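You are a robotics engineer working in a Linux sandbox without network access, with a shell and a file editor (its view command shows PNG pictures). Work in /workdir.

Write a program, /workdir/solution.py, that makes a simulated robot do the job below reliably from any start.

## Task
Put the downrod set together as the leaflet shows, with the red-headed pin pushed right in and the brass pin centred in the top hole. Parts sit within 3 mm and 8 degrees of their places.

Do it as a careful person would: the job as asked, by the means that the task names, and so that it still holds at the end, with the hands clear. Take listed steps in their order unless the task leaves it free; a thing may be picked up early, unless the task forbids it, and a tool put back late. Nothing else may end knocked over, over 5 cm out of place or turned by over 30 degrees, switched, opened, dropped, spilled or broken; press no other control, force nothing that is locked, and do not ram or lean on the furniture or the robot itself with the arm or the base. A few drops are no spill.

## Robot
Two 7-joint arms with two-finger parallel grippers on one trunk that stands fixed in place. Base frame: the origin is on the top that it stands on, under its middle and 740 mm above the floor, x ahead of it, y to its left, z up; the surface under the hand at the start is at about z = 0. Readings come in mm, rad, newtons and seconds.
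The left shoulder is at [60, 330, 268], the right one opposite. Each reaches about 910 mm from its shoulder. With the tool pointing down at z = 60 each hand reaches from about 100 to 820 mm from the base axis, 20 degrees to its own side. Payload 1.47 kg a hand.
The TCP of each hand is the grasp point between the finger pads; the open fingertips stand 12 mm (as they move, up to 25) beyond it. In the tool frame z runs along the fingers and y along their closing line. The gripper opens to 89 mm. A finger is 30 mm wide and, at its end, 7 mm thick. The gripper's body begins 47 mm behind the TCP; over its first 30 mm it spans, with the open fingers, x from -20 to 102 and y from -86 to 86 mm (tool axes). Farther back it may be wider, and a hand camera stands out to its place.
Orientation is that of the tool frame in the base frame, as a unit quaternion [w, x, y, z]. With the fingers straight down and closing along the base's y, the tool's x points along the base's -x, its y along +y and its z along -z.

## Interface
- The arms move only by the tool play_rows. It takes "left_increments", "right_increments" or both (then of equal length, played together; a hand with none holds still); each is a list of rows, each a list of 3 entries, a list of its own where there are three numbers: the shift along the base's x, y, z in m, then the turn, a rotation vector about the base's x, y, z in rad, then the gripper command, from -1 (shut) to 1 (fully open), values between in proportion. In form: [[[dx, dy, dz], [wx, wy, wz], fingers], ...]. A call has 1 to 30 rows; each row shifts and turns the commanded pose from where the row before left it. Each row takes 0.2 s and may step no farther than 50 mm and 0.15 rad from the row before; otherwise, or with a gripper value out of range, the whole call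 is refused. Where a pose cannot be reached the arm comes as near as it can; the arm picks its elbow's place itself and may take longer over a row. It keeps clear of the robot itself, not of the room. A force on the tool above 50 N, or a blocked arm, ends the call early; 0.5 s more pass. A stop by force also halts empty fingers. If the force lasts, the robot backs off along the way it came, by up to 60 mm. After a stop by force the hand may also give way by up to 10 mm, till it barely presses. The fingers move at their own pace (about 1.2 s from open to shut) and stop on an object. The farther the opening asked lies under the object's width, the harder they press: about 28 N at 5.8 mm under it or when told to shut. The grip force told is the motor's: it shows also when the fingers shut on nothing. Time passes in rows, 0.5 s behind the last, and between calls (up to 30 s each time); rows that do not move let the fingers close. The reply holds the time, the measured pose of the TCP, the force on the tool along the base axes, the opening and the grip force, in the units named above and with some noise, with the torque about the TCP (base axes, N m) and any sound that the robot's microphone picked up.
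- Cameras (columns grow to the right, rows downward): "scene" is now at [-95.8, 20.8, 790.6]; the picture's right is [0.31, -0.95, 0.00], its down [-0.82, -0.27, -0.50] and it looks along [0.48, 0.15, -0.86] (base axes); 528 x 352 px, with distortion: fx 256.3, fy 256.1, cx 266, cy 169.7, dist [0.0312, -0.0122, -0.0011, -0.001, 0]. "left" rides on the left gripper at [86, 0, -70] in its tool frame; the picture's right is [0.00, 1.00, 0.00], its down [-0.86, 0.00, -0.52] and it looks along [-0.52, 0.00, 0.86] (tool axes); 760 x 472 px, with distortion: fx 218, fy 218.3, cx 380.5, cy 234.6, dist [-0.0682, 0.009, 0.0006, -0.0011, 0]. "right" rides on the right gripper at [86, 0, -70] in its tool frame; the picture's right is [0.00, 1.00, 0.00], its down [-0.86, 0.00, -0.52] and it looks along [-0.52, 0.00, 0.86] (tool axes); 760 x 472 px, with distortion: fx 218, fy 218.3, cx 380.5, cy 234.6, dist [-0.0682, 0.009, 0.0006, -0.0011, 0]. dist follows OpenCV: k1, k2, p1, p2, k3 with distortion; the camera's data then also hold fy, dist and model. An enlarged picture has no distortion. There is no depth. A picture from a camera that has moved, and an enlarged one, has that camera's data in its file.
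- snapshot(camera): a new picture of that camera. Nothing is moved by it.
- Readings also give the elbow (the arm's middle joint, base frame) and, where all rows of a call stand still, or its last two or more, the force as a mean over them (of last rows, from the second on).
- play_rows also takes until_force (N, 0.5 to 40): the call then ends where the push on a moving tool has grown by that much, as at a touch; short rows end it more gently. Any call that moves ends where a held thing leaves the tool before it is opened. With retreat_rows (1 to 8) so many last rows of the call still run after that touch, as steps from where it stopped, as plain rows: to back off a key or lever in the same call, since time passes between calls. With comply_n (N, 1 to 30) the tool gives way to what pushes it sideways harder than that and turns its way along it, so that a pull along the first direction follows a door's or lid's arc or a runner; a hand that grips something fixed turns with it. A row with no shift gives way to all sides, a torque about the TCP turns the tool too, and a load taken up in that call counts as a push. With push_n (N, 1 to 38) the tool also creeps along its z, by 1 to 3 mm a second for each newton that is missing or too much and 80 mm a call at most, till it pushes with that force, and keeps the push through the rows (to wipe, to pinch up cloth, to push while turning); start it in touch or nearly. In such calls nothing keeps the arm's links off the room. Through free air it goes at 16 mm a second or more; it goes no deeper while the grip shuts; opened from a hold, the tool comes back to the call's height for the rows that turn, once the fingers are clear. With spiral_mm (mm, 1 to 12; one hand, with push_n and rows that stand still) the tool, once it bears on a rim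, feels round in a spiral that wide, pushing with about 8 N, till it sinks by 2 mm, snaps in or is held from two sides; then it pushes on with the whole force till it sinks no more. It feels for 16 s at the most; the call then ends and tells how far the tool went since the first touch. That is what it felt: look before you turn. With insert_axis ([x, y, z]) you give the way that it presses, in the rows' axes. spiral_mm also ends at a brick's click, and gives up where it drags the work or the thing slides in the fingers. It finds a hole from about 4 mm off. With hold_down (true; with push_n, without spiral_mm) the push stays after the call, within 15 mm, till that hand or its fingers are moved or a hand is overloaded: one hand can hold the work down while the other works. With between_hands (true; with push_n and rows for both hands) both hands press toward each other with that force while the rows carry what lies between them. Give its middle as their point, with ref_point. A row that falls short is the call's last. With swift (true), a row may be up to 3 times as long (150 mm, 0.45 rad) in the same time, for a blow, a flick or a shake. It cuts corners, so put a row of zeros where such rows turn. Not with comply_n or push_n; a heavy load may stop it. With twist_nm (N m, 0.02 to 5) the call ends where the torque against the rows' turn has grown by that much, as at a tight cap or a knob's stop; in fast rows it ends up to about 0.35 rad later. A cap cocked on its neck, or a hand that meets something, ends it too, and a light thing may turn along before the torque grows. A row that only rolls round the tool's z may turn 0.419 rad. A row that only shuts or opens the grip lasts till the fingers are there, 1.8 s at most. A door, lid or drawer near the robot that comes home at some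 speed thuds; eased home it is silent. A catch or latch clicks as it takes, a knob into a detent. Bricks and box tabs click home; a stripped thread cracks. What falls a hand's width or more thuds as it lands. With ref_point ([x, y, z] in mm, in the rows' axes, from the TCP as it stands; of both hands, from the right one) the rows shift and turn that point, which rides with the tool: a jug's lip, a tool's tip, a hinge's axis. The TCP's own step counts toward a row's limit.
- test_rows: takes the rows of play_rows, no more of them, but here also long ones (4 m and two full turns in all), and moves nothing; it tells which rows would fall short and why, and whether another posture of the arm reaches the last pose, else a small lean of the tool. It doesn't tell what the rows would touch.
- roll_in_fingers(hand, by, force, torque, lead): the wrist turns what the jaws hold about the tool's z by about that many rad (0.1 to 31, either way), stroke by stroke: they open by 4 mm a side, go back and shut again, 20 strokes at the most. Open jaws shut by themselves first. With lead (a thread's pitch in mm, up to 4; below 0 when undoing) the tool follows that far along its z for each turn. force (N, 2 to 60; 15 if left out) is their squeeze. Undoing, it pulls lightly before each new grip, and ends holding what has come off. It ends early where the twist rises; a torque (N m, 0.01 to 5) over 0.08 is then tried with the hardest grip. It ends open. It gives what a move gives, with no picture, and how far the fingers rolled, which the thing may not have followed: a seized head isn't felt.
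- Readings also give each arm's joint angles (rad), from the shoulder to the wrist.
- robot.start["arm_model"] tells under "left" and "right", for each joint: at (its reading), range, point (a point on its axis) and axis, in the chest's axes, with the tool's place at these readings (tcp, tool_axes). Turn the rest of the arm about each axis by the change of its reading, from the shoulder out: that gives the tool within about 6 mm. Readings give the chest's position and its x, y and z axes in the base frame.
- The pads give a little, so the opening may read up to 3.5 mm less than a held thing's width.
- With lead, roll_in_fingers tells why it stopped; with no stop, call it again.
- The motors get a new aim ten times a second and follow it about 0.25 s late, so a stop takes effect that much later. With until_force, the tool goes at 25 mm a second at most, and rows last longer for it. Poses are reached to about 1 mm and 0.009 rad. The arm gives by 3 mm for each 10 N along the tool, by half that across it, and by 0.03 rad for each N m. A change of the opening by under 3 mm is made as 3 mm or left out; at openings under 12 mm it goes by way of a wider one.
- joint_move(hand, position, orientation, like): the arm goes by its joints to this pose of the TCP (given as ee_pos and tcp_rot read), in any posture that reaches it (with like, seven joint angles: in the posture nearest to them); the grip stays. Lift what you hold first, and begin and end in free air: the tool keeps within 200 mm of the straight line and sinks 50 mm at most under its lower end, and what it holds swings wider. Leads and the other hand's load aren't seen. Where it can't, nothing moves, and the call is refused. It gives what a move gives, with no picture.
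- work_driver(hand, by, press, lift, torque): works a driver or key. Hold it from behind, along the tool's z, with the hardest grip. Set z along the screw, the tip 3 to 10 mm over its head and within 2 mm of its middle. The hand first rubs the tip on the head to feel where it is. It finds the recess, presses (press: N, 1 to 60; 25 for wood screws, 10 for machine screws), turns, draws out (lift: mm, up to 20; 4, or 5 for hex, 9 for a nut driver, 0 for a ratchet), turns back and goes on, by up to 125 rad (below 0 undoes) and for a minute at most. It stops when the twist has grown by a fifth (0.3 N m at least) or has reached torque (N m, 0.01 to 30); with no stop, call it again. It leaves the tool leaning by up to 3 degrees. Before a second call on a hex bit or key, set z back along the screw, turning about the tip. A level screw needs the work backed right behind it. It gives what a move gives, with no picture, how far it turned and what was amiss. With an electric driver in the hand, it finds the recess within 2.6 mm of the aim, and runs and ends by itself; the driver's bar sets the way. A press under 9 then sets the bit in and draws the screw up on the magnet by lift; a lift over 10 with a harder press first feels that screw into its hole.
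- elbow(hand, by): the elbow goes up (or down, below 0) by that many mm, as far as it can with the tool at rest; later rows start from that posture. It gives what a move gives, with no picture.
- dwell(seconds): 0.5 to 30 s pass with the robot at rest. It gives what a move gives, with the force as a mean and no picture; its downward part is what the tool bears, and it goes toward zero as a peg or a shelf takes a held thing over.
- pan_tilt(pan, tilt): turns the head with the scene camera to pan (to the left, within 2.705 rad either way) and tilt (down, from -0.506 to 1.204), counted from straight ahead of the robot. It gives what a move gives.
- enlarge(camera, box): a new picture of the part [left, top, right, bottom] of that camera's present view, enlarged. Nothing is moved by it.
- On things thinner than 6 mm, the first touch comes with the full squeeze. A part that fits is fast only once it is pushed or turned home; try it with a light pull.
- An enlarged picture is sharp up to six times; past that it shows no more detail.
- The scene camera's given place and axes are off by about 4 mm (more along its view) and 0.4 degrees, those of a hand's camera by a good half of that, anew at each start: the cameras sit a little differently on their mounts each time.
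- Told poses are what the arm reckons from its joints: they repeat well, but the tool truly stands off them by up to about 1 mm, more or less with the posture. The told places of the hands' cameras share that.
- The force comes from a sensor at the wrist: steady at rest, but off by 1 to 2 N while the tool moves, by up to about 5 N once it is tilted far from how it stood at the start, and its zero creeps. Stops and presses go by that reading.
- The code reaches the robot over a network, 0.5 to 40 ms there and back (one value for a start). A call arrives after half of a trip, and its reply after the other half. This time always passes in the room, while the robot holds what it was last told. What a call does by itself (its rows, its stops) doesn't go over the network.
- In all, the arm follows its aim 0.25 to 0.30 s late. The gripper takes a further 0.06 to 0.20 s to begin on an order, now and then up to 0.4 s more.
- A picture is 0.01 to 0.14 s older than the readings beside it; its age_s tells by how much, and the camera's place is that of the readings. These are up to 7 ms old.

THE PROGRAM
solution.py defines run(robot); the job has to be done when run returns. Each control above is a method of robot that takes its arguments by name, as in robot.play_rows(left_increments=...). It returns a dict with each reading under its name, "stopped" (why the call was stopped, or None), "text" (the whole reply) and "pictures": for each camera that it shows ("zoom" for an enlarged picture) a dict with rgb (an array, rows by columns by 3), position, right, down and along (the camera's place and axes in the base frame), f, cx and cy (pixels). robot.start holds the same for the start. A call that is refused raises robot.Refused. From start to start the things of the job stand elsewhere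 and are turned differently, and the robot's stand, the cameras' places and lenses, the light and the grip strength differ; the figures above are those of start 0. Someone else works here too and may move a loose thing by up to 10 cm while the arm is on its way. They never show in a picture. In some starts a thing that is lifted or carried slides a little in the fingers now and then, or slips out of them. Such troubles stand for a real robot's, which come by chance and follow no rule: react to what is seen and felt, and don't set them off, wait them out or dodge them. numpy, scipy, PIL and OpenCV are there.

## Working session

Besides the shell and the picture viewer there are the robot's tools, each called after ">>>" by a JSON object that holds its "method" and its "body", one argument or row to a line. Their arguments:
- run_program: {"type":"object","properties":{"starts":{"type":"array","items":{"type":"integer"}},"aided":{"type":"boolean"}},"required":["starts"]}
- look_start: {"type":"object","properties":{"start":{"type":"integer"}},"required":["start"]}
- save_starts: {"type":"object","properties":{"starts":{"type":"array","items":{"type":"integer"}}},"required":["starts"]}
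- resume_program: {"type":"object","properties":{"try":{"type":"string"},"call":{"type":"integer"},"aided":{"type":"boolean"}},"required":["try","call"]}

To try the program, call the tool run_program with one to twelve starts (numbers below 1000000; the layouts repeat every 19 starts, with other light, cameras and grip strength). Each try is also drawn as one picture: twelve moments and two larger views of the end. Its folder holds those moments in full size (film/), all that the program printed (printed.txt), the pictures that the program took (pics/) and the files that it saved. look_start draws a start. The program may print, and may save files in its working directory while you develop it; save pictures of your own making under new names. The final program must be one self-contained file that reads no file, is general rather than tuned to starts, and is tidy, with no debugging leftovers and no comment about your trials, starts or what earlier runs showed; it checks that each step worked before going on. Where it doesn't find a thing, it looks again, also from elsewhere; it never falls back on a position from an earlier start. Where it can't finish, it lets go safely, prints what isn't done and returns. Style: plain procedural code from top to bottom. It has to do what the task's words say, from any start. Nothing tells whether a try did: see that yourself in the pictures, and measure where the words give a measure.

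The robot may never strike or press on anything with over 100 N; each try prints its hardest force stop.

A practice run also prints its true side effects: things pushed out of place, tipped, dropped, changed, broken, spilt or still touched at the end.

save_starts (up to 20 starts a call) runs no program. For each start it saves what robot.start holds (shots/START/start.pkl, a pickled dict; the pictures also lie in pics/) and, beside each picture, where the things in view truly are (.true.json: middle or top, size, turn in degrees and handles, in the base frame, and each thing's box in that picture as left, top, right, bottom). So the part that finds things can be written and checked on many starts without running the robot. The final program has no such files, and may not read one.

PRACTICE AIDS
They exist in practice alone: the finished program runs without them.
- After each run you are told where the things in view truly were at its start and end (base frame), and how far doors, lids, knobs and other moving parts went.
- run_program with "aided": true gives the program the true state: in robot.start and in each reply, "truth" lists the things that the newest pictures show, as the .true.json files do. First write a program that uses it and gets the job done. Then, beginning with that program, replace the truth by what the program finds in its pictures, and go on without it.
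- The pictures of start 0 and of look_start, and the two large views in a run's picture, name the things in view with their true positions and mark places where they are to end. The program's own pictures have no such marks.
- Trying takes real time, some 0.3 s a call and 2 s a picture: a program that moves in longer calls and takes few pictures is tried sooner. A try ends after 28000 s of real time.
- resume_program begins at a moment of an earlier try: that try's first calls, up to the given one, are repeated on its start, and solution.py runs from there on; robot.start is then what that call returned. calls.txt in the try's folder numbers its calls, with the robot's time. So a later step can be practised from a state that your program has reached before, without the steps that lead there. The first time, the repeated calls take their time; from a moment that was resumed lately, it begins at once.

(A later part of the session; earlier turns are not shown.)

```bash
cd /workdir && cat src/e_handling.py
```

```text
def scan(robot, hand):
    """Notes where the loose things in a wide picture are."""
    view = hand_view(hand, robot.enlarge(camera=hand, box=[180, 25, 580, 273])["pictures"]["zoom"])
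    mask = open_table(view)
    tints = colours(view, mask)
    loose = [name for name in TITLES if name not in view["screens"]]
    seen = {}

    def shift(name, pose):
        return apart(middle_of(name, pose), middle_of(name, parts[name]))

    def plausible(name, pose):
        """A part is not where another is, and has only left its place if that can be seen to be empty."""
        for rival, place in seen.items():
            both = SHAPES[rival]["radius"] + SHAPES[name]["radius"]
            if rival not in PINS and apart(middle_of(name, pose), middle_of(rival, place)) < both - 16:
                return False
        return name not in parts or shift(name, pose) < 14 or (
            shift(name, pose) < 130 and in_picture(view, project(view, middle_of(name, parts[name])), 40))

    def accept(candidates):
        for score, name, pose in sorted(candidates, key=lambda found: -found[0] / USUAL_SCORE[found[1]]):
            if score > 0.78 * USUAL_SCORE[name] and name not in seen and plausible(name, pose):
                seen[name] = pose

    candidates = find_standing(view, mask, tints, [name for name in loose if name in SIGNS])
    mask[cv2.dilate(tints["blue"], np.ones((11, 11), np.uint8)) > 0] = 0
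    for name in set(parts) - set(lost):
        blot(mask, view, skin_of(name, parts[name]), 4)
    for name in loose:
        if name in lost and name in SIGNS:
            candidates += find_fallen(view, mask, tints[SIGNS[name]["colour"]], name)
    accept(candidates)
    for name, pose in seen.items():
        blot(tints["red"], view, skin_of(name, pose), 2)
        blot(tints["gold"], view, skin_of(name, pose), 2)
    accept([found for name, tint in zip(PINS, ("red", "gold")) if name in loose
            for found in find_pin(view, tints[tint], name)])
    for name, pose in seen.items():
        if name not in measured or shift(name, pose) > 14:
            parts[name] = pose
            measured.discard(name)
    if "rod" in parts and "holder" not in world:
        world["holder"] = parts["rod"][0]
    rest = find_rest(view, tints["blue"])
    if rest and (cameras[hand]["known"] or "rest" not in world):
        world["rest"] = rest


def reluctance(hand):
    """A cost for changing to a hand, high if its camera could not be checked."""
    return 4 * (hand in parked) + 60 * (cameras[other(hand)]["known"] and not cameras[hand]["known"])


def hands_for(point):
    """The hands that may work at the point, the likelier first; one that holds something has to go on."""
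    return list(held) or sorted(SIDE, key=lambda hand: apart(point, SHOULDER[hand]) + 50 * reluctance(hand))


def search(robot, names):
    """Looks over the table from one place after another until the named things are found."""
    names = set(names) - {load for load, _ in held.values()}
    places = [(*lost[name][:2], 260, twist) for name in names if name in lost for twist in (0, 1.5, -1.5)]
    places += [(350, y, 380, 0) for y in (0, 280, -280)]
    places += [(x, y, 260, twist) for twist in (0, 1.5) for x in (250, 430) for y in (-120, 120, -400, 400)]
    for x, y, z, twist in places:
        if all(name in parts or name in world for name in names):
            return
        place = np.array([x, y, z], float)
        for hand, back, more in itertools.product(hands_for(place), (0, 70), (0, 1.0, -1.0)):
            outward = unit(flat(place - SHOULDER[hand]))
            push = max(230 - apart(place, SHOULDER[hand]), -back)
            if go(robot, hand, (place + push * outward, tool_axes(twist + more))):
                scan(robot, hand)
                break
    missing = [name for name in TITLES if name in names and name not in parts]
    for name in missing:
        lost.setdefault(name, np.array([350.0, 0.0, 0.0]))
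    if missing:
        raise Setback("cannot find the " + ", the ".join(TITLES[name] for name in missing))


def sighting(robot, hand, name, margin):
    pose, shape = parts[name], SHAPES[name]
    if name == "rod" and upright(pose):
        return look(robot, hand, pose[0] + ROD_HOLE * pose[1][:, 2], 22 + margin)
    return look(robot, hand, middle_of(name, pose), max(shape["radius"], shape["height"] / 2) + margin)


def measure(name, views):
    """Refines a loose part's pose from close views. If it is not there, forgets it and returns False."""
    pose, height = parts[name], SHAPES[name]["height"]
    if name in PINS:
        pose, score = fit(name, views, pose, [6, 6, 3 * len(views), 0.15, 0.15, 0], 12, frame=pose[1], pivot=height / 2)
    elif not upright(pose) or (name in lost and name != "rod"):
        pose, score = any_attitude(name, views, middle_of(name, pose), bearing(pose[1][:, 2]), 12)
        if name in ("rod", "ring") and pose[1][2, 2] < 0:
            pose = reversed_pose(name, pose)
    if name not in PINS and upright(pose):
        standing = pose[0], turn(UP * bearing(pose[1][:, 0]))
        pose, score = fit(name, views[-1:], standing, [8, 8, 2 if name == "rod" else 0.5, 0, 0, 0], 12)
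        if SHAPES[name]["holes"]:
            pose, _ = spun(name, views[-1], pose)
            pose, score = fit(name, views[-1:], pose, [2, 2, 0.5, 0, 0, 0.05], 1)
    if min(score, match(name, views[-1], pose, 0)["score"]) < 0.62 * USUAL_SCORE[name]:
        forget(name)
        return False
    parts[name] = pose
    measured.add(name)
    return True


# ---------------------------------------------------------------- picking up and putting down

def standing_grasps(name, origin, axes):
    width, tips = GRIPS[name]
    yaws = np.radians(np.arange(0, 360, 15))
    if name == "rod":
        yaws = bearing(axes[:, 0]) + np.radians([0, 15, -15, 30, -30, 180, 165, 195, 150, 210])
    for yaw, pitch in itertools.product(yaws, (0, 0.2, 0.35, 0.5, -0.3)):
        tool = tool_axes(yaw, pitch)
        edge = 0 if name in ("cup", "rod") else 8 * np.sign(pitch)
        contact = origin + UP * (tips + (16 - abs(edge)) * abs(np.sin(pitch)))
        for side in (CUP_WALL, -CUP_WALL) if name == "cup" else (0,):
            yield dict(pose=(contact - tool @ [edge, side, fingertip(width)], tool), width=width, gap=width + 19,
                       cost=(60 if name in ("cup", "rod") else 25) * abs(pitch), direct=True)


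def pin_grasps(name, origin, axes):
    """A direct grasp holds the rear end only, with the rest of the pin standing out under the camera."""
    if name == "red":
        holds = [(44, 10, -1, True), (44, -10, 1, False), (7, 10, 1, False), (7, -10, -1, False), (18, 0, 1, False)]
    else:
        holds = [(37.5, 11.5, -1, True), (37.5, -11, 1, False), (21, 0, 1, False)]
    leans = [(0, 0), (0, 0.2), (0, -0.2), (0.3, 0), (-0.3, 0), (0.3, 0.15), (0.3, -0.15)]
    for (along, edge, toward, direct), (pitch, roll) in itertools.product(holds, leans):
        width = 13 if name == "red" and along > RED_SHAFT else 6
        slope = -np.arcsin(toward * axes[2, 2]) + (0.11 * toward if name == "red" else 0)
        tool = tool_axes(bearing(toward * axes[:, 2]), slope + pitch, roll)
        contact = origin + along * axes[:, 2]
        floor = REST_BLOCKS[0][4] if contact[2] > width / 2 + 2.5 and near_rest(contact) else 0
        corners = block((-16 - edge, 16 - edge), (-width / 2 - 13, width / 2 + 13), (0, 0), gap=99)
        depth = min(5, contact[2] - floor - 0.7 + (corners @ tool[2]).min())
        direct = direct and pitch <= 0
        yield dict(pose=(contact - tool @ [edge, 0, fingertip(width) - depth], tool), width=width, gap=width + 12,
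                   cost=np.inf if depth < 1.1 else 30 * np.hypot(pitch, roll) + 35 * (not direct), direct=direct)


def near_rest(point):
    return "rest" in world and apart(point, world["rest"][0]) < 75


def fallen_grasps(name, origin, axes):
    """Grasps across the widest section, leaning so that the hand can then turn the part towards upright."""
    if name not in WAISTS:
        raise Setback(f"the {TITLES[name]} lies so that the fingers cannot take it")
    width, along = WAISTS[name]
    axis, contact = axes[:, 2], origin + along * axes[:, 2]
    yaws = np.arange(12) * np.pi / 6 if axis[2] < -0.98 else bearing(axis) + np.array([0, np.pi])
    for yaw, pitch in itertools.product(yaws, (0.6, 0.45, 0.3, 0, -0.3, -0.6, -0.9)):
        tool = tool_axes(yaw, pitch)
        slant = np.arctan2(axis @ tool[:, 0], -axis @ tool[:, 2])
        depth = min(9, (contact[2] - 1 - 16 * abs(np.sin(pitch))) / np.cos(pitch))
        yield dict(pose=(contact - tool[:, 2] * (fingertip(width) - depth), tool), width=width,
                   gap=min(width + 22, 88.5), direct=False,
                   cost=np.inf if depth < 2 else 40 * max(slant - 1, -slant - 0.6, 0) + 15 * abs(pitch))


def grasps(name):
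    """The ways to take hold of a part, each with its pose, the pose above it, its room and its cost."""
    kind = pin_grasps if name in PINS else standing_grasps if upright(parts[name]) else fallen_grasps
    either_way = name in ("rod", "ring", "brass") and not upright(parts[name])
    poses = [parts[name], reversed_pose(name, parts[name])] if either_way else [parts[name]]
    options, obstacles = [dict(grasp, part=pose) for pose in poses for grasp in kind(name, *pose)], obstacles_but(name)
    top = skin_of(name, parts[name])[:, 2].max()
    for grasp in options:
        pose = grasp["pose"]
        grasp["above"] = shifted(pose, UP * max(top + 55 - pose[0][2], 45))
        grasp["room"] = -np.inf
        if grasp["cost"] < np.inf and min(strain(hand, pose) for hand in SIDE) < np.inf:
            shut = hand_points(grasp["width"])
            points = np.vstack([hand_points(grasp["gap"]), shut[shut[:, 2] > 0]])
            grasp["room"] = clearance([shifted(pose, UP * z) for z in (0, 12, 30, 60)], points, obstacles)
        grasp["cost"] += 0.8 * max(16 - grasp["room"], 0) + 60 * (grasp["room"] < 0.5)
    return options


def first_reached(robot, options):
    """Goes to the goal of the cheapest option that can be reached, and returns that option or None.

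    An option is a dict with a cost, the hand, its goal and the poses that are to follow (then)."""
    failed = []
    for option in sorted(options, key=lambda option: option["cost"]):
        hand, goal = option["hand"], option["goal"]
        if option["cost"] == np.inf or len(failed) > 90:
            break
        if any(hand == tried and np.linalg.norm(goal[0] - pose[0]) < 30
               and np.linalg.norm(turn_between(pose[1], goal[1]) * [3, 3, 1]) < 0.4 for tried, pose in failed):
            continue
        jaws[hand] = option.get("gap", jaws[hand])
        if go(robot, hand, goal, option["then"]):
            return option
        failed.append((hand, goal))
    return None


def approach(robot, name, aside):
    """Takes a hand over the best grasp that it can reach, or high up to one side of it."""
    options = []
    for grasp, hand, side in itertools.product(grasps(name), SIDE, (60, -60) if aside else (0,)):
        goal = shifted(grasp["above"], 100 * aside * UP + side * flat(grasp["pose"][1][:, 1]))
        cost = grasp["cost"] + strain(hand, grasp["pose"]) + reluctance(hand)
        cost += 0.1 * strain(hand, goal) if aside else 0.02 * min(unlike(goal, aim[hand]), 300)
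        options.append(dict(grasp, cost=cost, hand=hand, goal=goal, then=[grasp["above"], grasp["pose"]], grasp=grasp))
    option = first_reached(robot, options)
    if option is None:
        raise Setback(f"no hand can reach the {TITLES[name]}")
    return option["hand"], option["grasp"]


def pick(robot, name):
    """Takes hold of a loose part and lifts it; returns the hand."""
    for hand in SIDE:
        unwind(robot, hand)
    for _ in range(8):
        search(robot, [name])
        expected = middle_of(name, parts[name])
        hand, _ = approach(robot, name, aside=True)
        scan(robot, hand)
        if apart(middle_of(name, parts[name]), expected) > 25:
            continue
        views = [sighting(robot, hand, name, 18)]
        if not measure(name, views):
            continue
        hand, planned = approach(robot, name, aside=False)
        if not measure(name, views + [sighting(robot, hand, name, 15)]):
            continue
        grasp = min(grasps(name), key=lambda grasp: unlike(grasp["pose"], planned["pose"]))
        if unlike(grasp["pose"], planned["pose"]) > 20 or grasp["cost"] > planned["cost"] + 10:
            continue
        if grasp["room"] < 0.5:
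            make_room(robot, name, grasp["pose"][0])
            continue
        take(robot, hand, name, grasp)
        return hand
    raise Setback(f"could not get to the {TITLES[name]}")


def take(robot, hand, name, grasp):
    move(robot, hand, grasp["above"])
    way_out[hand] = grasp["above"]
    measured.discard(name)
    if not feel(robot, hand, grasp["pose"], force=6) and aim[hand][0][2] > grasp["pose"][0][2] + 1.5:
        raise Setback(f"the fingers touched something above the {TITLES[name]}")
    width = grip(robot, hand, 0.0)
    if not -3.5 < width - grasp["width"] < 3 or width < 1.5:
        jaws[hand] = grasp["gap"]
        raise Setback(f"the fingers closed to {width:.0f} mm, not on the {TITLES[name]}")
    origin, axes = relative(pose_of(hand), grasp["part"])
    if name != "cup":
        origin, axes = origin * [1, 0, 1], align(axes[:, 2], unit(axes[:, 2] * [1, 0, 1])) @ axes
    held[hand] = name, (origin, axes)
    holds[hand] = dict(width=width, direct=grasp["direct"] and reluctance(hand) == 0)
    del parts[name]
    lost.pop(name, None)
    way_out[hand] = shifted(aim[hand], 45 * UP)
    back_off(robot, hand)


def fit_load(robot, hand, view=None):
    """Measures how the held part sits in the fingers now. False if it does not look as it should."""
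    name, seat = held[hand]
    shape = SHAPES[name]
    if view is None:
        middle = middle_of(name, compose(pose_of(hand), seat))
        view = look(robot, hand, middle, max(shape["radius"], shape["height"] / 2) + 14)
    spread = dict(red=[1.5, 0.3, 1, 0, 0.04, 0.01], brass=[1.5, 0.3, 1, 0, 0.04, 0.01], cup=[3, 3, 3, 0.05, 0.06, 0],
                  rod=[2, 0.5, 3, 0.005, 0.04, 0.04]).get(name, [3, 0.7, 3, 0.01, 0.06, 0])
    pivot = (np.array([0, 0, 20]) - seat[0]) @ seat[1][:, 2]
    frame, best = view["tool"][1], 0.0
    for swivel in (0, 0.12, -0.12, 0.3, -0.3):
        origin, axes = compose(view["tool"], seat)
        turned = turn(swivel * frame[:, 1]) @ axes
        pose, score = fit(name, [view], (origin + (axes - turned)[:, 2] * pivot, turned), spread, 8, frame, pivot)
        if score > max(best, 0.6 * USUAL_SCORE[name]):
            held[hand], best = (name, relative(view["tool"], pose)), score
        if best > 0.75 * USUAL_SCORE[name]:
            break
    return best > 0


def measure_load(robot, hand, view=None):
    if not fit_load(robot, hand, view):
        raise Setback(f"the {TITLES[held[hand][0]]} does not sit in the fingers as it should")


def tool_for(hand, axes, origin, direction):
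    """The tool's pose, turned as little as may be from axes, that puts the load's origin and z there."""
    seat = held[hand][1]
    axes = align(axes @ seat[1][:, 2], direction) @ axes
    return origin - axes @ seat[0], axes


def let_go(robot, hand, by=12.0):
    name, seat = held.pop(hand)
    parts[name] = compose(pose_of(hand), seat)
    grip(robot, hand, now[hand + "_grip_width"] + by)


def free_spots(name, near):
    """Spots on the table, the best first, where a part has room around it and both hands can work at it."""
    spots, obstacles = block((140, 470), (-300, 300), (0, 0), gap=10), obstacles_but(name)
    free = np.minimum((box_gaps(spots, obstacles) + np.where(obstacles[:, 6] < 30, 25, 0)).min(1),
                      leaflet_gap(spots) - 15)
    known = [pose[0] for pose in parts.values()] + list(SHOULDER.values()) + [world["leaflet"][0]]
    hull = cv2.convexHull(np.array(known)[:, :2].astype(np.float32))
    outside = np.array([-cv2.pointPolygonTest(hull, (float(x), float(y)), True) for x, y, _ in spots])
    reach = np.array([np.linalg.norm(spots - shoulder, axis=1) for shoulder in SHOULDER.values()])
    cost = (-np.minimum(free, 135) + 2 * np.maximum(outside + 10, 0) + np.maximum(240 - reach.min(0), 0)
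            + 0.6 * np.maximum(reach.max(0) - 560, 0) + 0.5 * np.maximum(220 - np.linalg.norm(spots, axis=1), 0)
            + 0.04 * np.linalg.norm(spots - flat(near), axis=1))
    chosen = []
    while len(chosen) < 5:
        chosen.append(spots[cost.argmin()])
        cost[np.linalg.norm(spots - chosen[-1], axis=1) < 45] = np.inf
    return chosen


def resting(hand, spot, yaw, share):
    """The tool's pose that sets its load down at the spot, turned by this share of what would right it.

    Also tells how far the load has yet to sink from there, where the hand would meet the table first."""
    name, seat = held[hand]
    slant = np.arctan2(seat[1][0, 2], -seat[1][2, 2])
    wanted = np.sign(slant) * dict(red=np.pi / 2 - 0.11, brass=np.pi / 2).get(name, 0.0)
    axes = tool_axes(yaw, share * (wanted - slant))
    load, fingers = [-(points @ axes[2]).min() for points in (skin_of(name, seat), hand_points(gap_of(hand) + 10))]
    height = max(load + 0.3, fingers + 0.6)
    return (flat(spot - axes @ middle_of(name, seat)) + height * UP, axes), height - load


def put_down(robot, hand):
    """Sets the held part on a free spot: a coupling with its cross hole, a pin with its length, along x.

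    A part that had fallen over is turned as far towards upright as the table allows."""
    fit_load(robot, hand)
    name, seat = held[hand]
    along = bearing((tool_axes(0) @ seat[1])[:, 2 if name in PINS else 0])
    options = []
    for (rank, spot), share in itertools.product(enumerate(free_spots(name, aim[hand][0])), (1, 0.85, 0.7, 0.55, 0.4)):
        for angle in np.arange(24) * np.pi / 12:
            goal, sink = resting(hand, spot, angle - along, share)
            askew = dict(coupling=abs(np.sin(angle)), brass=abs(np.sin(angle)), red=abs(angle - np.pi)).get(name, 0)
            cost = strain(hand, goal) + 25 * askew + 5 * rank + (300 if name == "rod" else 60) * (1 - share) + sink
            if sink < 14 and cost < np.inf:
                options.append(dict(hand=hand, goal=shifted(goal, 55 * UP), then=[goal], cost=cost,
                                    plan=(spot, angle - along, share)))
    option = first_reached(robot, options)
    if option is None:
        raise Setback(f"there is no place to put the {TITLES[name]}")
    scan(robot, hand)
    fit_load(robot, hand)
    goal, sink = resting(hand, *option["plan"])
    if room_for(hand, [shifted(goal, 10 * UP)]) < 0:
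        raise Setback(f"something has come to stand where the {TITLES[name]} was to go")
    way_out[hand] = shifted(goal, 60 * UP)
    move(robot, hand, shifted(goal, 50 * UP))
    if not feel(robot, hand, goal, force=4) and aim[hand][0][2] > goal[0][2] + 5:
        raise Setback(f"the {TITLES[name]} met something above the table")
    let_go(robot, hand, 10)
    back_off(robot, hand)
    if option["plan"][2] < 1 or sink > 3.5:
        forget(name)


def make_room(robot, name, point):
    """Moves the loose part that is nearest to the point, other than the named one, to a free spot."""
    loose = [rival for rival in parts if rival not in fitted + [name, "rod"]]
    if not loose or world.get("clearing"):
        raise Setback(f"there is no room for the fingers at the {TITLES[name]}")
    rival = min(loose, key=lambda rival: apart(point, middle_of(rival, parts[rival])) - SHAPES[rival]["radius"])
    world["clearing"] = True
    try:
        put_down(robot, pick(robot, rival))
    finally:
        world["clearing"] = False


def fetch(robot, name):
    """Gets the part into a hand, held so that it can be fitted; returns that hand."""
    for _ in range(7):
        for hand in list(held):
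            if held[hand][0] == name and holds[hand]["direct"]:
                return hand
            put_down(robot, hand)
        pick(robot, name)
    raise Setback(f"could not get the right hold of the {TITLES[name]}")
```

```bash
cd /workdir && cat src/f_steps.py; cat dev/debug.py dev/build.sh
```

```text
# ---------------------------------------------------------------- the steps of the leaflet

def begin(robot):
    """Draws both arms in, finds the leaflet and then the parts."""
    for store in (now, aim, jaws, cameras, held, holds, way_out, parked, parts, measured, lost, fitted, world):
        store.clear()
    now.update(robot.start)
    for hand in SIDE:
        aim[hand], jaws[hand] = pose_of(hand), 20.0
        cameras[hand] = dict(lens=plain_view(robot.start["pictures"][hand]), known=False,
                             tilt=np.zeros(3), shift=np.zeros(3), mount=np.zeros(6))
    for hand, side in SIDE.items():
        origin, axes = aim[hand]
        unwind = turn(-UP * side * now[hand + "_joint angles"][6] / 3)
        move(robot, hand, (flat(origin) + 360 * UP, unwind @ axes))
        azimuth = bearing(origin - SHOULDER[hand])
        drawn_in = SHOULDER[hand] + 220 * heading(azimuth) + 360 * UP, tool_axes(azimuth + 1.4 * side)
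        play(robot, hand, swing(hand, aim[hand], drawn_in))
    sightings = []
    for pan in (0.0, 0.45, -0.45):
        robot.pan_tilt(pan=pan, tilt=0.9)
        picture = robot.enlarge(camera="scene", box=[66, 30, 462, 294])["pictures"]["zoom"]
        sightings.append(find_leaflet(plain_view(picture)))
        world["leaflet"], score = max(sightings, key=lambda sighting: sighting[1])
        if score > 0.6:
            break
    if score < 0.45:
        del world["leaflet"]
        raise Setback("cannot find the leaflet")
    for hand in SIDE:
        park(robot, hand)


def set_coupling(robot):
    """Stands the coupling where both hands have room to work, and checks the cameras on it."""
    put_down(robot, fetch(robot, "coupling"))
    if "coupling" not in parts or abs(parts["coupling"][1][0, 0]) < 0.5:
        raise Setback("the coupling does not stand with its cross hole where the hands can get at it")
    for hand in hands_for(parts["coupling"][0]):
        if not cameras[hand]["known"]:
            calibrate(robot, hand)
    if not any(camera["known"] for camera in cameras.values()):
        raise Setback("neither hand can get round the coupling")
    measured.add("coupling")


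def fit_rod(robot):
    """Stands the rod in the socket with its lower hole in line with the socket's."""
    if "coupling" not in measured:
        set_coupling(robot)
    hand = fetch(robot, "rod")
    if "coupling" not in measured:
        raise Setback("the coupling has been moved")

    def seats():
        """The tool's poses with the rod's foot on the socket's floor, for either way round."""
        socket, rod = parts["coupling"], compose(aim[hand], held[hand][1])
        angle = bearing(socket[1][:, 0]) - bearing(rod[1][:, 0])
        foot = flat(socket[0]) + SOCKET_FLOOR * UP
        return [tool_for(hand, turn(UP * (angle + half)) @ aim[hand][1], foot, UP) for half in (0, np.pi)]

    entry = SOCKET_TOP - SOCKET_FLOOR
    if not any(go(robot, hand, shifted(seat, UP * (entry + 14)), then=[seat])
               for seat in sorted(seats(), key=lambda pose: strain(hand, pose))):
        raise Setback("the rod cannot be brought over the coupling")
    measure_load(robot, hand)
    view = look(robot, hand, parts["coupling"][0] + 35 * UP, 48)
    refit_coupling(view)
    measure_load(robot, hand, view)
    seat = min(seats(), key=lambda pose: unlike(pose, aim[hand]))
    way_out[hand] = shifted(seat, UP * (entry + 25))
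    try:
        lower(robot, hand, seat, entry, 0.5)
        let_go(robot, hand, 20)
    finally:
        if hand not in held:
            parts["rod"] = flat(parts["coupling"][0]) + SOCKET_FLOOR * UP, parts["coupling"][1]
            fitted.extend(["coupling", "rod"])
    back_off(robot, hand)


def check_rod(robot):
    try:
        hand = measure_set(robot, 0.0)
        refit_coupling(look(robot, hand, parts["coupling"][0] + 15 * UP, 44))
        askew = wrap(2 * (bearing(parts["rod"][1][:, 0]) - bearing(parts["coupling"][1][:, 0]))) / 2
        if abs(askew) > 0.06 or abs(parts["rod"][0][2] - SOCKET_FLOOR) > 1.8:
            raise Setback(f"the rod's holes are {np.degrees(askew):.0f} degrees off, or it is not down")
    except Setback:
        fitted.clear()
        raise


def lower(robot, hand, seat, entry, short):
    """Lowers the load straight to short mm over the seat; it enters its mate entry mm over it."""
    for aside in [(0, 0), (1.2, 0), (-1.2, 0), (0, 1.2), (0, -1.2)]:
        line = shifted(seat, np.append(aside, 0))
        move(robot, hand, shifted(line, UP * (entry + 5)))
        if feel(robot, hand, shifted(line, UP * (entry - 8)), force=4, step=1.5):
            feel(robot, hand, shifted(seat, UP * short), force=5)
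            if aim[hand][0][2] < seat[0][2] + short + 3:
                return
        move(robot, hand, shifted(aim[hand], UP * (seat[0][2] + entry + 5 - aim[hand][0][2])), step=10)
    raise Setback(f"the {TITLES[held[hand][0]]} would not go down")


def rod_top():
    return flat(parts["rod"][0]) + (SOCKET_FLOOR + ROD_LENGTH) * UP


def refit_coupling(view):
    """Measures the coupling again; what is fitted in it goes with it."""
    before = parts["coupling"]
    pose, score = fit("coupling", [view], before, [4, 4, 0.3, 0, 0, 0.05], 8)
    if score < 0.6 * USUAL_SCORE["coupling"]:
        measured.discard("coupling")
        raise Setback("the coupling is not where it was left")
    for name in fitted:
        parts[name] = shifted(parts[name], flat(pose[0] - before[0]))
    parts["coupling"] = pose


def refit_rod(view, twist):
    """Measures the rod's upper end again; the rest of the set goes with it."""
    before = rod_top() - ROD_LENGTH * UP, parts["rod"][1]
    pose, score = fit("rod", [view], before, [4, 4, 0.5, 0.008, 0.008, twist], 10, pivot=ROD_LENGTH)
    if score < 0.55 * USUAL_SCORE["rod"]:
        raise Setback("the rod is not where it was left")
    foot = pose[0] + ROD_LENGTH * (pose[1][:, 2] - UP)
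    for name in fitted:
        parts[name] = shifted(parts[name], flat(foot - before[0]))
    parts["rod"] = foot, turn(UP * bearing(pose[1][:, 0]))


def measure_set(robot, facing):
    """Looks down on the set, the camera turned by facing from the line of the holes; returns the hand used."""
    yaw = bearing(parts["rod"][1][:, 0]) + facing
    options = []
    for hand, half, more in itertools.product(SIDE, (0, np.pi), (0, 0.45, -0.45)):
        goal = rod_top() + 48 * UP, tool_axes(yaw + half + more)
        cost = strain(hand, goal) + 3 * reluctance(hand) + 20 * abs(more) + 0.02 * min(unlike(goal, aim[hand]), 300)
        options.append(dict(cost=cost, hand=hand, goal=goal, then=[], gap=max(jaws[hand], 50.0)))
    option = first_reached(robot, options)
    if option is None:
        raise Setback("no hand can get over the set")
    refit_rod(look(robot, option["hand"], rod_top() - 15 * UP, 34), 0 if facing else 0.08)
    return option["hand"]


def thread(robot, name):
    """Slides a part down the rod as far as the hand can follow, and lets it go."""
    hand = fetch(robot, name)
    distance = max(SHAPES[below]["radius"] for below in fitted) + SHAPES[name]["radius"] + 5

    def seated(axes):
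        return tool_for(hand, axes, flat(rod_top()) + SEATS[name] * UP, UP)

    def gap_over(seat):
        """How far over its seat the part has to be let go, lest the hand meet the rod."""
        points, rod = hand_points(gap_of(hand) + 12), np.array(boxes_of("rod", parts["rod"]))
        return max([0.7] + [z + 2 for z in range(0, 90, 2) if clearance([shifted(seat, UP * z)], points, rod) < 4])

    options = []
    for yaw in np.arange(12) * np.pi / 6:
        axes = turn(UP * (yaw - yaw_of(aim[hand][1]))) @ aim[hand][1]
        beside = tool_for(hand, axes, rod_top() + 25 * UP - distance * heading(yaw), UP)
        lowest = shifted(seated(axes), UP * gap_over(seated(axes)))
        room = clearance([lowest], hand_points(gap_of(hand) + 12), obstacles_but(*fitted))
        options.append(dict(cost=strain(hand, lowest) + strain(hand, beside) - room if room > 2 else np.inf,
                            hand=hand, goal=beside, then=[shifted(lowest, 100 * UP), lowest]))
    if first_reached(robot, options) is None:
        raise Setback(f"the {TITLES[name]} cannot be brought over the rod")
    refit_rod(look(robot, hand, rod_top() - 15 * UP, 34), 0)
    measure_load(robot, hand)
    seat, entry = seated(aim[hand][1]), rod_top()[2] - SEATS[name]
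    way_out[hand] = shifted(seat, UP * (entry + 25))
    try:
        move(robot, hand, way_out[hand], step=20)
        lower(robot, hand, seat, entry - dict(cover=32).get(name, 0), gap_over(seat))
        let_go(robot, hand)
        way_out[hand] = flat(seat[0]) + UP * (rod_top()[2] + 48), seat[1]
    finally:
        if hand not in held:
            parts[name] = flat(rod_top()) + SEATS[name] * UP, LEVEL
            fitted.append(name)
    back_off(robot, hand)


def check_seat(robot, name):
    """Looks, from more sides if need be, whether a part is down on its seat."""
    for facing in (0.0, np.pi / 2, np.pi / 4):
        view = sighting(robot, measure_set(robot, facing), name, 12)
        pose, score = fit(name, [view], parts[name], [1, 1, 5, 0.03, 0.03, 0], 8)
        if score > 0.56 * USUAL_SCORE[name] and abs(pose[0][2] - SEATS[name]) < 2.5 and pose[1][2, 2] > np.cos(0.1):
            return
    forget(name)
    raise Setback(f"the {TITLES[name]} is not on its seat")


def cross_hole_of(name):
    """The middle and the direction of a pin's hole, the radius of its wall, and where the pin's tip belongs."""
    if name == "red":
        origin, axes = parts["coupling"]
        return flat(origin) + SOCKET_HOLE * UP, axes[:, 0], SOCKET_RADIUS, RED_SHAFT - SOCKET_RADIUS
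    return rod_top() - (ROD_LENGTH - ROD_HOLE) * UP, parts["rod"][1][:, 0], ROD_RADIUS, SHAPES[name]["height"] / 2


def refit_hole(robot, hand, name, way):
    """Looks at a pin's hole and the held pin together; returns the view and how far the hole has moved."""
    before, _, wall, _ = cross_hole_of(name)
    view = look(robot, hand, before - (wall + 8) * way, 46 if name == "red" else 38)
    if name == "red":
        refit_coupling(view)
    else:
        refit_rod(view, 0)
    return view, (cross_hole_of(name)[0] - before) @ way


def steady_force(robot, hand, goal):
    """Makes a short move and returns the force at rest after it."""
    play(robot, hand, straight(aim[hand], goal) + [goal] * 2)
    return np.array(now[hand + "_mean force"], float)


def feed(robot, hand, name, way):
    """Feeds a pin in by short steps that give way to what pushes it aside; returns how deep its tip gets.

    The set stands loose, so a pin that is stuck shows by pushing it along."""
    home = cross_hole_of(name)[3] + (0.5 if name == "red" else 0.0)

    def depth():
        return (compose(pose_of(hand), held[hand][1])[0] - cross_hole_of(name)[0]) @ way

    free = steady_force(robot, hand, aim[hand])
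    push, stalls = np.zeros(3), 0
    for _ in range(20):
        before = depth()
        for _ in range(3):
            aside = push - way * (way @ push)
            aside[2] -= np.clip(aside[2], 0, 0.6)
            aside *= np.linalg.norm(aside) > 0.3
            ahead = 0.0 if way @ push < -0.7 and aside.any() else np.clip(home - depth(), 0, 1.6)
            push = steady_force(robot, hand, shifted(aim[hand], ahead * way + np.clip(0.3 * aside, -0.6, 0.6))) - free
        refit_hole(robot, hand, name, way)
        stalls = stalls + 1 if depth() < before + 1.5 else 0
        if depth() > home - 0.7 or stalls == 2:
            break
    return depth()


def fit_pin(robot, name):
    """Slides a pin into its hole, at least so far that it stays there."""
    hand = fetch(robot, name)
    _, _, wall, home = cross_hole_of(name)

    def tool_at(depth, sign, roll):
        middle, axis, _, _ = cross_hole_of(name)
        tip = middle + depth * sign * axis - UP * (0.7 if name == "red" else 0.2)
        return tool_for(hand, tool_axes(bearing(sign * axis), 0, roll), tip, -sign * axis)

    options = []
    for sign, roll in itertools.product((1, -1), (0.6, -0.6, 0.8, -0.8) if name == "red" else (0.0, 0.3, -0.3)):
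        poses = [tool_at(depth, sign, roll) for depth in (-wall - (20 if name == "red" else 45), -wall, 0, home)]
        points = hand_points(gap_of(hand) + 10)
        room = clearance(poses, points, obstacles_but(*fitted))
        inward = poses[0][1][:, 2] @ unit(flat(poses[0][0] - SHOULDER[hand]))
        cost = strain(hand, poses[0]) - min(room, 20) + 10 * abs(roll) + 10 * max(inward, 0)
        if room > 2 and clearance(poses, points, obstacles_but()) > 0.2:
            options.append(dict(cost=cost, hand=hand, goal=poses[0], then=poses[-1:], side=(sign, roll)))
    option = first_reached(robot, options)
    if option is None:
        put_down(robot, hand)
        make_room(robot, name, parts["coupling"][0])
        raise Setback(f"there was no room to bring the {TITLES[name]} to its hole")
    way = option["side"][0] * cross_hole_of(name)[1]
    way_out[hand] = aim[hand]
    for depth in (-wall - 8, -wall - 3):
        measure_load(robot, hand, refit_hole(robot, hand, name, way)[0])
        move(robot, hand, tool_at(depth, *option["side"]), step=8)
    try:
        if feed(robot, hand, name, way) < (-5 if name == "red" else 12):
            move(robot, hand, shifted(aim[hand], way * (way @ (tool_at(-wall - 8, *option["side"])[0] - aim[hand][0]))),
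                 step=2)
            refit_hole(robot, hand, name, way)
            raise Setback(f"the {TITLES[name]} would not go through its hole")
        let_go(robot, hand, 10)
        way_out[hand] = shifted(aim[hand], -22 * way)
    finally:
        if hand not in held:
            parts[name] = cross_hole_of(name)[0] + home * way, axes_along(-way)
            fitted.append(name)
    back_off(robot, hand)


def pin_offset(robot, name):
    """The hand that looked, how far a pin in its hole has yet to go, and the direction of its tip."""
    for facing in (np.pi / 2, np.pi / 2 + 0.6):
        hand = measure_set(robot, facing)
        view = look(robot, hand, cross_hole_of(name)[0], 58 if name == "red" else 36)
        if name == "red":
            refit_coupling(view)
            view["screens"]["coupling"] = parts["coupling"]
        middle, axis, _, home = cross_hole_of(name)
        way = -axis * np.sign(axis @ parts[name][1][:, 2])
        frame = axes_along(-way)
        pose, score = max((fit(name, [view], (middle + (home - short) * way, frame), [0.3, 0.3, 2, 0.02, 0.04, 0], 1,
                               frame, pivot=home) for short in range(-6, 34 if name == "red" else 13, 3)),
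                          key=lambda result: result[1])
        if score > 0.65 * USUAL_SCORE[name]:
            parts[name] = pose
            return hand, home - (pose[0] - middle) @ way, way
    forget(name)
    raise Setback(f"the {TITLES[name]} is not in its hole")


def check_pin(robot, name):
    """Measures how deep a pin is in, and pushes it with the edge of the shut fingers until it is right."""
    for _ in range(4):
        hand, short, way = pin_offset(robot, name)
        if short < 1.0 if name == "red" else abs(short) < 1.2:
            return
        middle, _, _, home = cross_hole_of(name)
        way = way * np.sign(short)
        end = middle - way * (SHAPES[name]["height"] - home - (1.0 if name == "red" else 0.0))
        options = []
        for half, roll in itertools.product((0, np.pi), (0.0, 0.6, -0.6)):
            axes = tool_axes(bearing(way) + half, 0, roll)
            pushed = end - 15 * way - axes @ [0, 3.5, fingertip(0) - 6], axes
            if clearance([pushed], hand_points(0), obstacles_but(name)) > 1:
                options.append(dict(cost=strain(hand, pushed) + 10 * abs(roll), hand=hand, gap=0.0,
                                    goal=shifted(pushed, -way * (abs(short) + 9)), then=[pushed]))
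        option = first_reached(robot, options)
        if option is None:
            break
        way_out[hand] = aim[hand]
        feel(robot, hand, option["then"][0], force=6, step=1.5)
        back_off(robot, hand)
    raise Setback(f"the {TITLES[name]} is still {abs(short):.1f} mm from its place")


def recover(robot, keep):
    """Backs off after a setback, opening empty fingers first. What is held is put down unless it is to be kept."""
    for hand in list(way_out):
        grip(robot, hand, jaws[hand])
        back_off(robot, hand)
    for hand in [] if keep else list(held):
        put_down(robot, hand)


def step(robot, name):
    if name == "coupling":
        search(robot, [*TITLES, "rest"])
        set_coupling(robot)
    elif name == "rod":
        if name not in fitted:
            fit_rod(robot)
        check_rod(robot)
    elif name in PINS:
        if name not in fitted:
            fit_pin(robot, name)
        check_pin(robot, name)
    else:
        if name not in fitted:
            thread(robot, name)
        check_seat(robot, name)


def finish(robot):
    """Lets go safely of whatever is still held and takes both hands away."""
    for attempt in range(3):
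        try:
            recover(robot, keep=attempt > 0)
            for hand in list(held):
                feel(robot, hand, (flat(aim[hand][0]), aim[hand][1]))
                way_out[hand] = shifted(aim[hand], 60 * UP)
                let_go(robot, hand)
                back_off(robot, hand)
            for hand in SIDE:
                park(robot, hand)
            return
        except (Setback, robot.Refused) as setback:
            print(setback)


def run(robot):
    to_do, failures = list(TITLES), 0
    try:
        begin(robot)
    except Setback as setback:
        print(f"Nothing is done: {setback}")
        return
    while to_do and failures < 9:
        try:
            recover(robot, keep=failures % 3 != 2)
            step(robot, to_do[0])
            to_do, failures = to_do[1:], 0
        except (Setback, robot.Refused) as setback:
            print(f"{TITLES[to_do[0]]}: {setback}")
            failures += 4 if str(setback).startswith("cannot find") else 1
    finish(robot)
    print("Not done: " + ", ".join(TITLES[name] for name in to_do) if to_do else "The downrod set is together.")

# ---- development hooks
import pickle as _pk, sys as _sys, traceback as _tb, time as _time
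_LOG=[]; _TXT=[]
np.set_printoptions(precision=2,suppress=True,linewidth=200)
def _say(*a): _TXT.append(f"{now.get('time_s',0):6.1f} "+' '.join(str(x) for x in a))
def _caller(k=2):
    f=_sys._getframe(k); n=[]
    while f and len(n)<2:
        if not f.f_code.co_name.startswith(('<','_')): n.append(f.f_code.co_name) if f.f_code.co_name not in ('travel','go','first_reached','fit_load','play') else 0
        f=f.f_back
    return '<'.join(n)
_hv=hand_view
def hand_view(hand,picture):
    v=_hv(hand,picture)
    if '_log' not in picture:
        picture['_log']=dict(tag=_caller(3),h=hand,jpg=cv2.imencode('.jpg',picture['rgb'],[1,96])[1],draw={},i=len(_LOG)); _LOG.append(picture['_log'])
    picture['_log']['view']={k:x for k,x in v.items() if k!='rgb'}; v['log']=picture['_log']; return v
_fit=fit
def fit(name,views,pose,spread,reach,frame=LEVEL,pivot=0.0):
    p,s=_fit(name,views,pose,spread,reach,frame,pivot); c=_caller()
    if not c.startswith(('find_','any_att')):
        _say('  fit',name,c,'#',[v['log']['i'] for v in views],f'{s:.2f}','at',p[0],'d',frame.T@(p[0]-pose[0]),'rot',np.degrees(frame.T@turn_between(pose[1],p[1])),f'yaw {np.degrees(bearing(p[1][:,0])):.1f}')
        for v in views:
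            v['log'].setdefault('fits',[]).append((name,pose,p,s))
            old=v['log']['draw'].get(name)
            if old is None or not c.startswith('pin_offset') or s>old[1]:
                v['log']['draw'][name]=(traced(name,v,p,*outline(SHAPES[name],(v['eye']-p[0])@p[1]))[1],s)
    return p,s
_play=play
def play(robot,hand,path,**o):
    try: return _play(robot,hand,path,**o)
    finally: _say(hand[0],_caller(),len(path),pose_of(hand)[0],f'yaw {np.degrees(yaw_of(pose_of(hand)[1])):.0f} lean {np.degrees(np.arccos(min(1,-pose_of(hand)[1][2,2]))):.0f}','F',now[hand+'_force'],'w',now[hand+'_grip_width'],'q',np.round(now[hand+'_joint angles'],1),(now['stopped'] or '')[:90],now['text'][now['text'].find('sound'):][:60] if 'sound' in now['text'] else '')
_reach=reachable
def reachable(robot,hand,path):
    ok=_reach(robot,hand,path)
    if not ok: _say('  unreachable',hand,path[-1][0],f'yaw {np.degrees(yaw_of(path[-1][1])):.0f} lean {np.degrees(np.arccos(min(1,-path[-1][1][2,2]))):.0f}')
    return ok
_scan=scan
def scan(robot,hand):
    old=dict(parts); _scan(robot,hand); _say('  scan #',len(_LOG)-1,{n:middle_of(n,p)[:2].round().tolist() for n,p in parts.items() if old.get(n) is not p},'rest' in world and (world['rest'][0][:2],round(np.degrees(bearing(world['rest'][1][:,0])))))
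_cal=calibrate
def calibrate(robot,hand):
    _cal(robot,hand); _say('  cal',hand,cameras[hand]['mount']*[1,1,1,1e3,1e3,1e3],parts['coupling'][0],np.degrees(bearing(parts['coupling'][1][:,0])))
_any=any_attitude
def any_attitude(name,views,point,yaw,reach):
    p,s=_any(name,views,point,yaw,reach); c=_caller()
    if s>0.45: _say('  attitude',name,c,'#',[v['log']['i'] for v in views],f'{s:.2f}','mid',middle_of(name,p),'axis',p[1][:,2])
    if not c.startswith('find_') or s>0.45:
        for v in views: v['log']['draw'][name+str(round(s,2))]=(traced(name,v,p,*outline(SHAPES[name],(v['eye']-p[0])@p[1]))[1],s)
    return p,s
_steady=steady_force
def steady_force(robot,hand,goal):
    d=goal[0]-aim[hand][0]; f=_steady(robot,hand,goal); _TXT.pop(); _say('    step',d,'at',pose_of(hand)[0],'F',f); return f
_travel=travel
def travel(robot,hand,path):
    _travel(robot,hand,path); q=np.round(now[hand+'_joint angles'],1)
    if str(q) not in _TXT[-1]: _say('  elbow',q,pose_of(hand)[0]-aim[hand][0])
_take=take
def take(robot,hand,name,grasp):
    _say('  take',name,{k:round(float(grasp[k]),1) for k in('cost','room','direct')}); _take(robot,hand,name,grasp)
_step=step
def step(robot,name):
    _say('== STEP',name)
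    try: _step(robot,name)
    except Setback as e: _say('!! SETBACK',e); raise
_run=run
def run(robot):
    try: _run(robot)
    finally:
        _pk.dump(_LOG,open('log.pkl','wb')); open('log.txt','w').write('\n'.join(_TXT)+'\n')
#!/bin/bash
cd /workdir; cat src/[a-f]_*.py > solution.py; [ "$1" = final ] || cat dev/debug.py >> solution.py; python3 -m py_compile solution.py && wc -l solution.py
```

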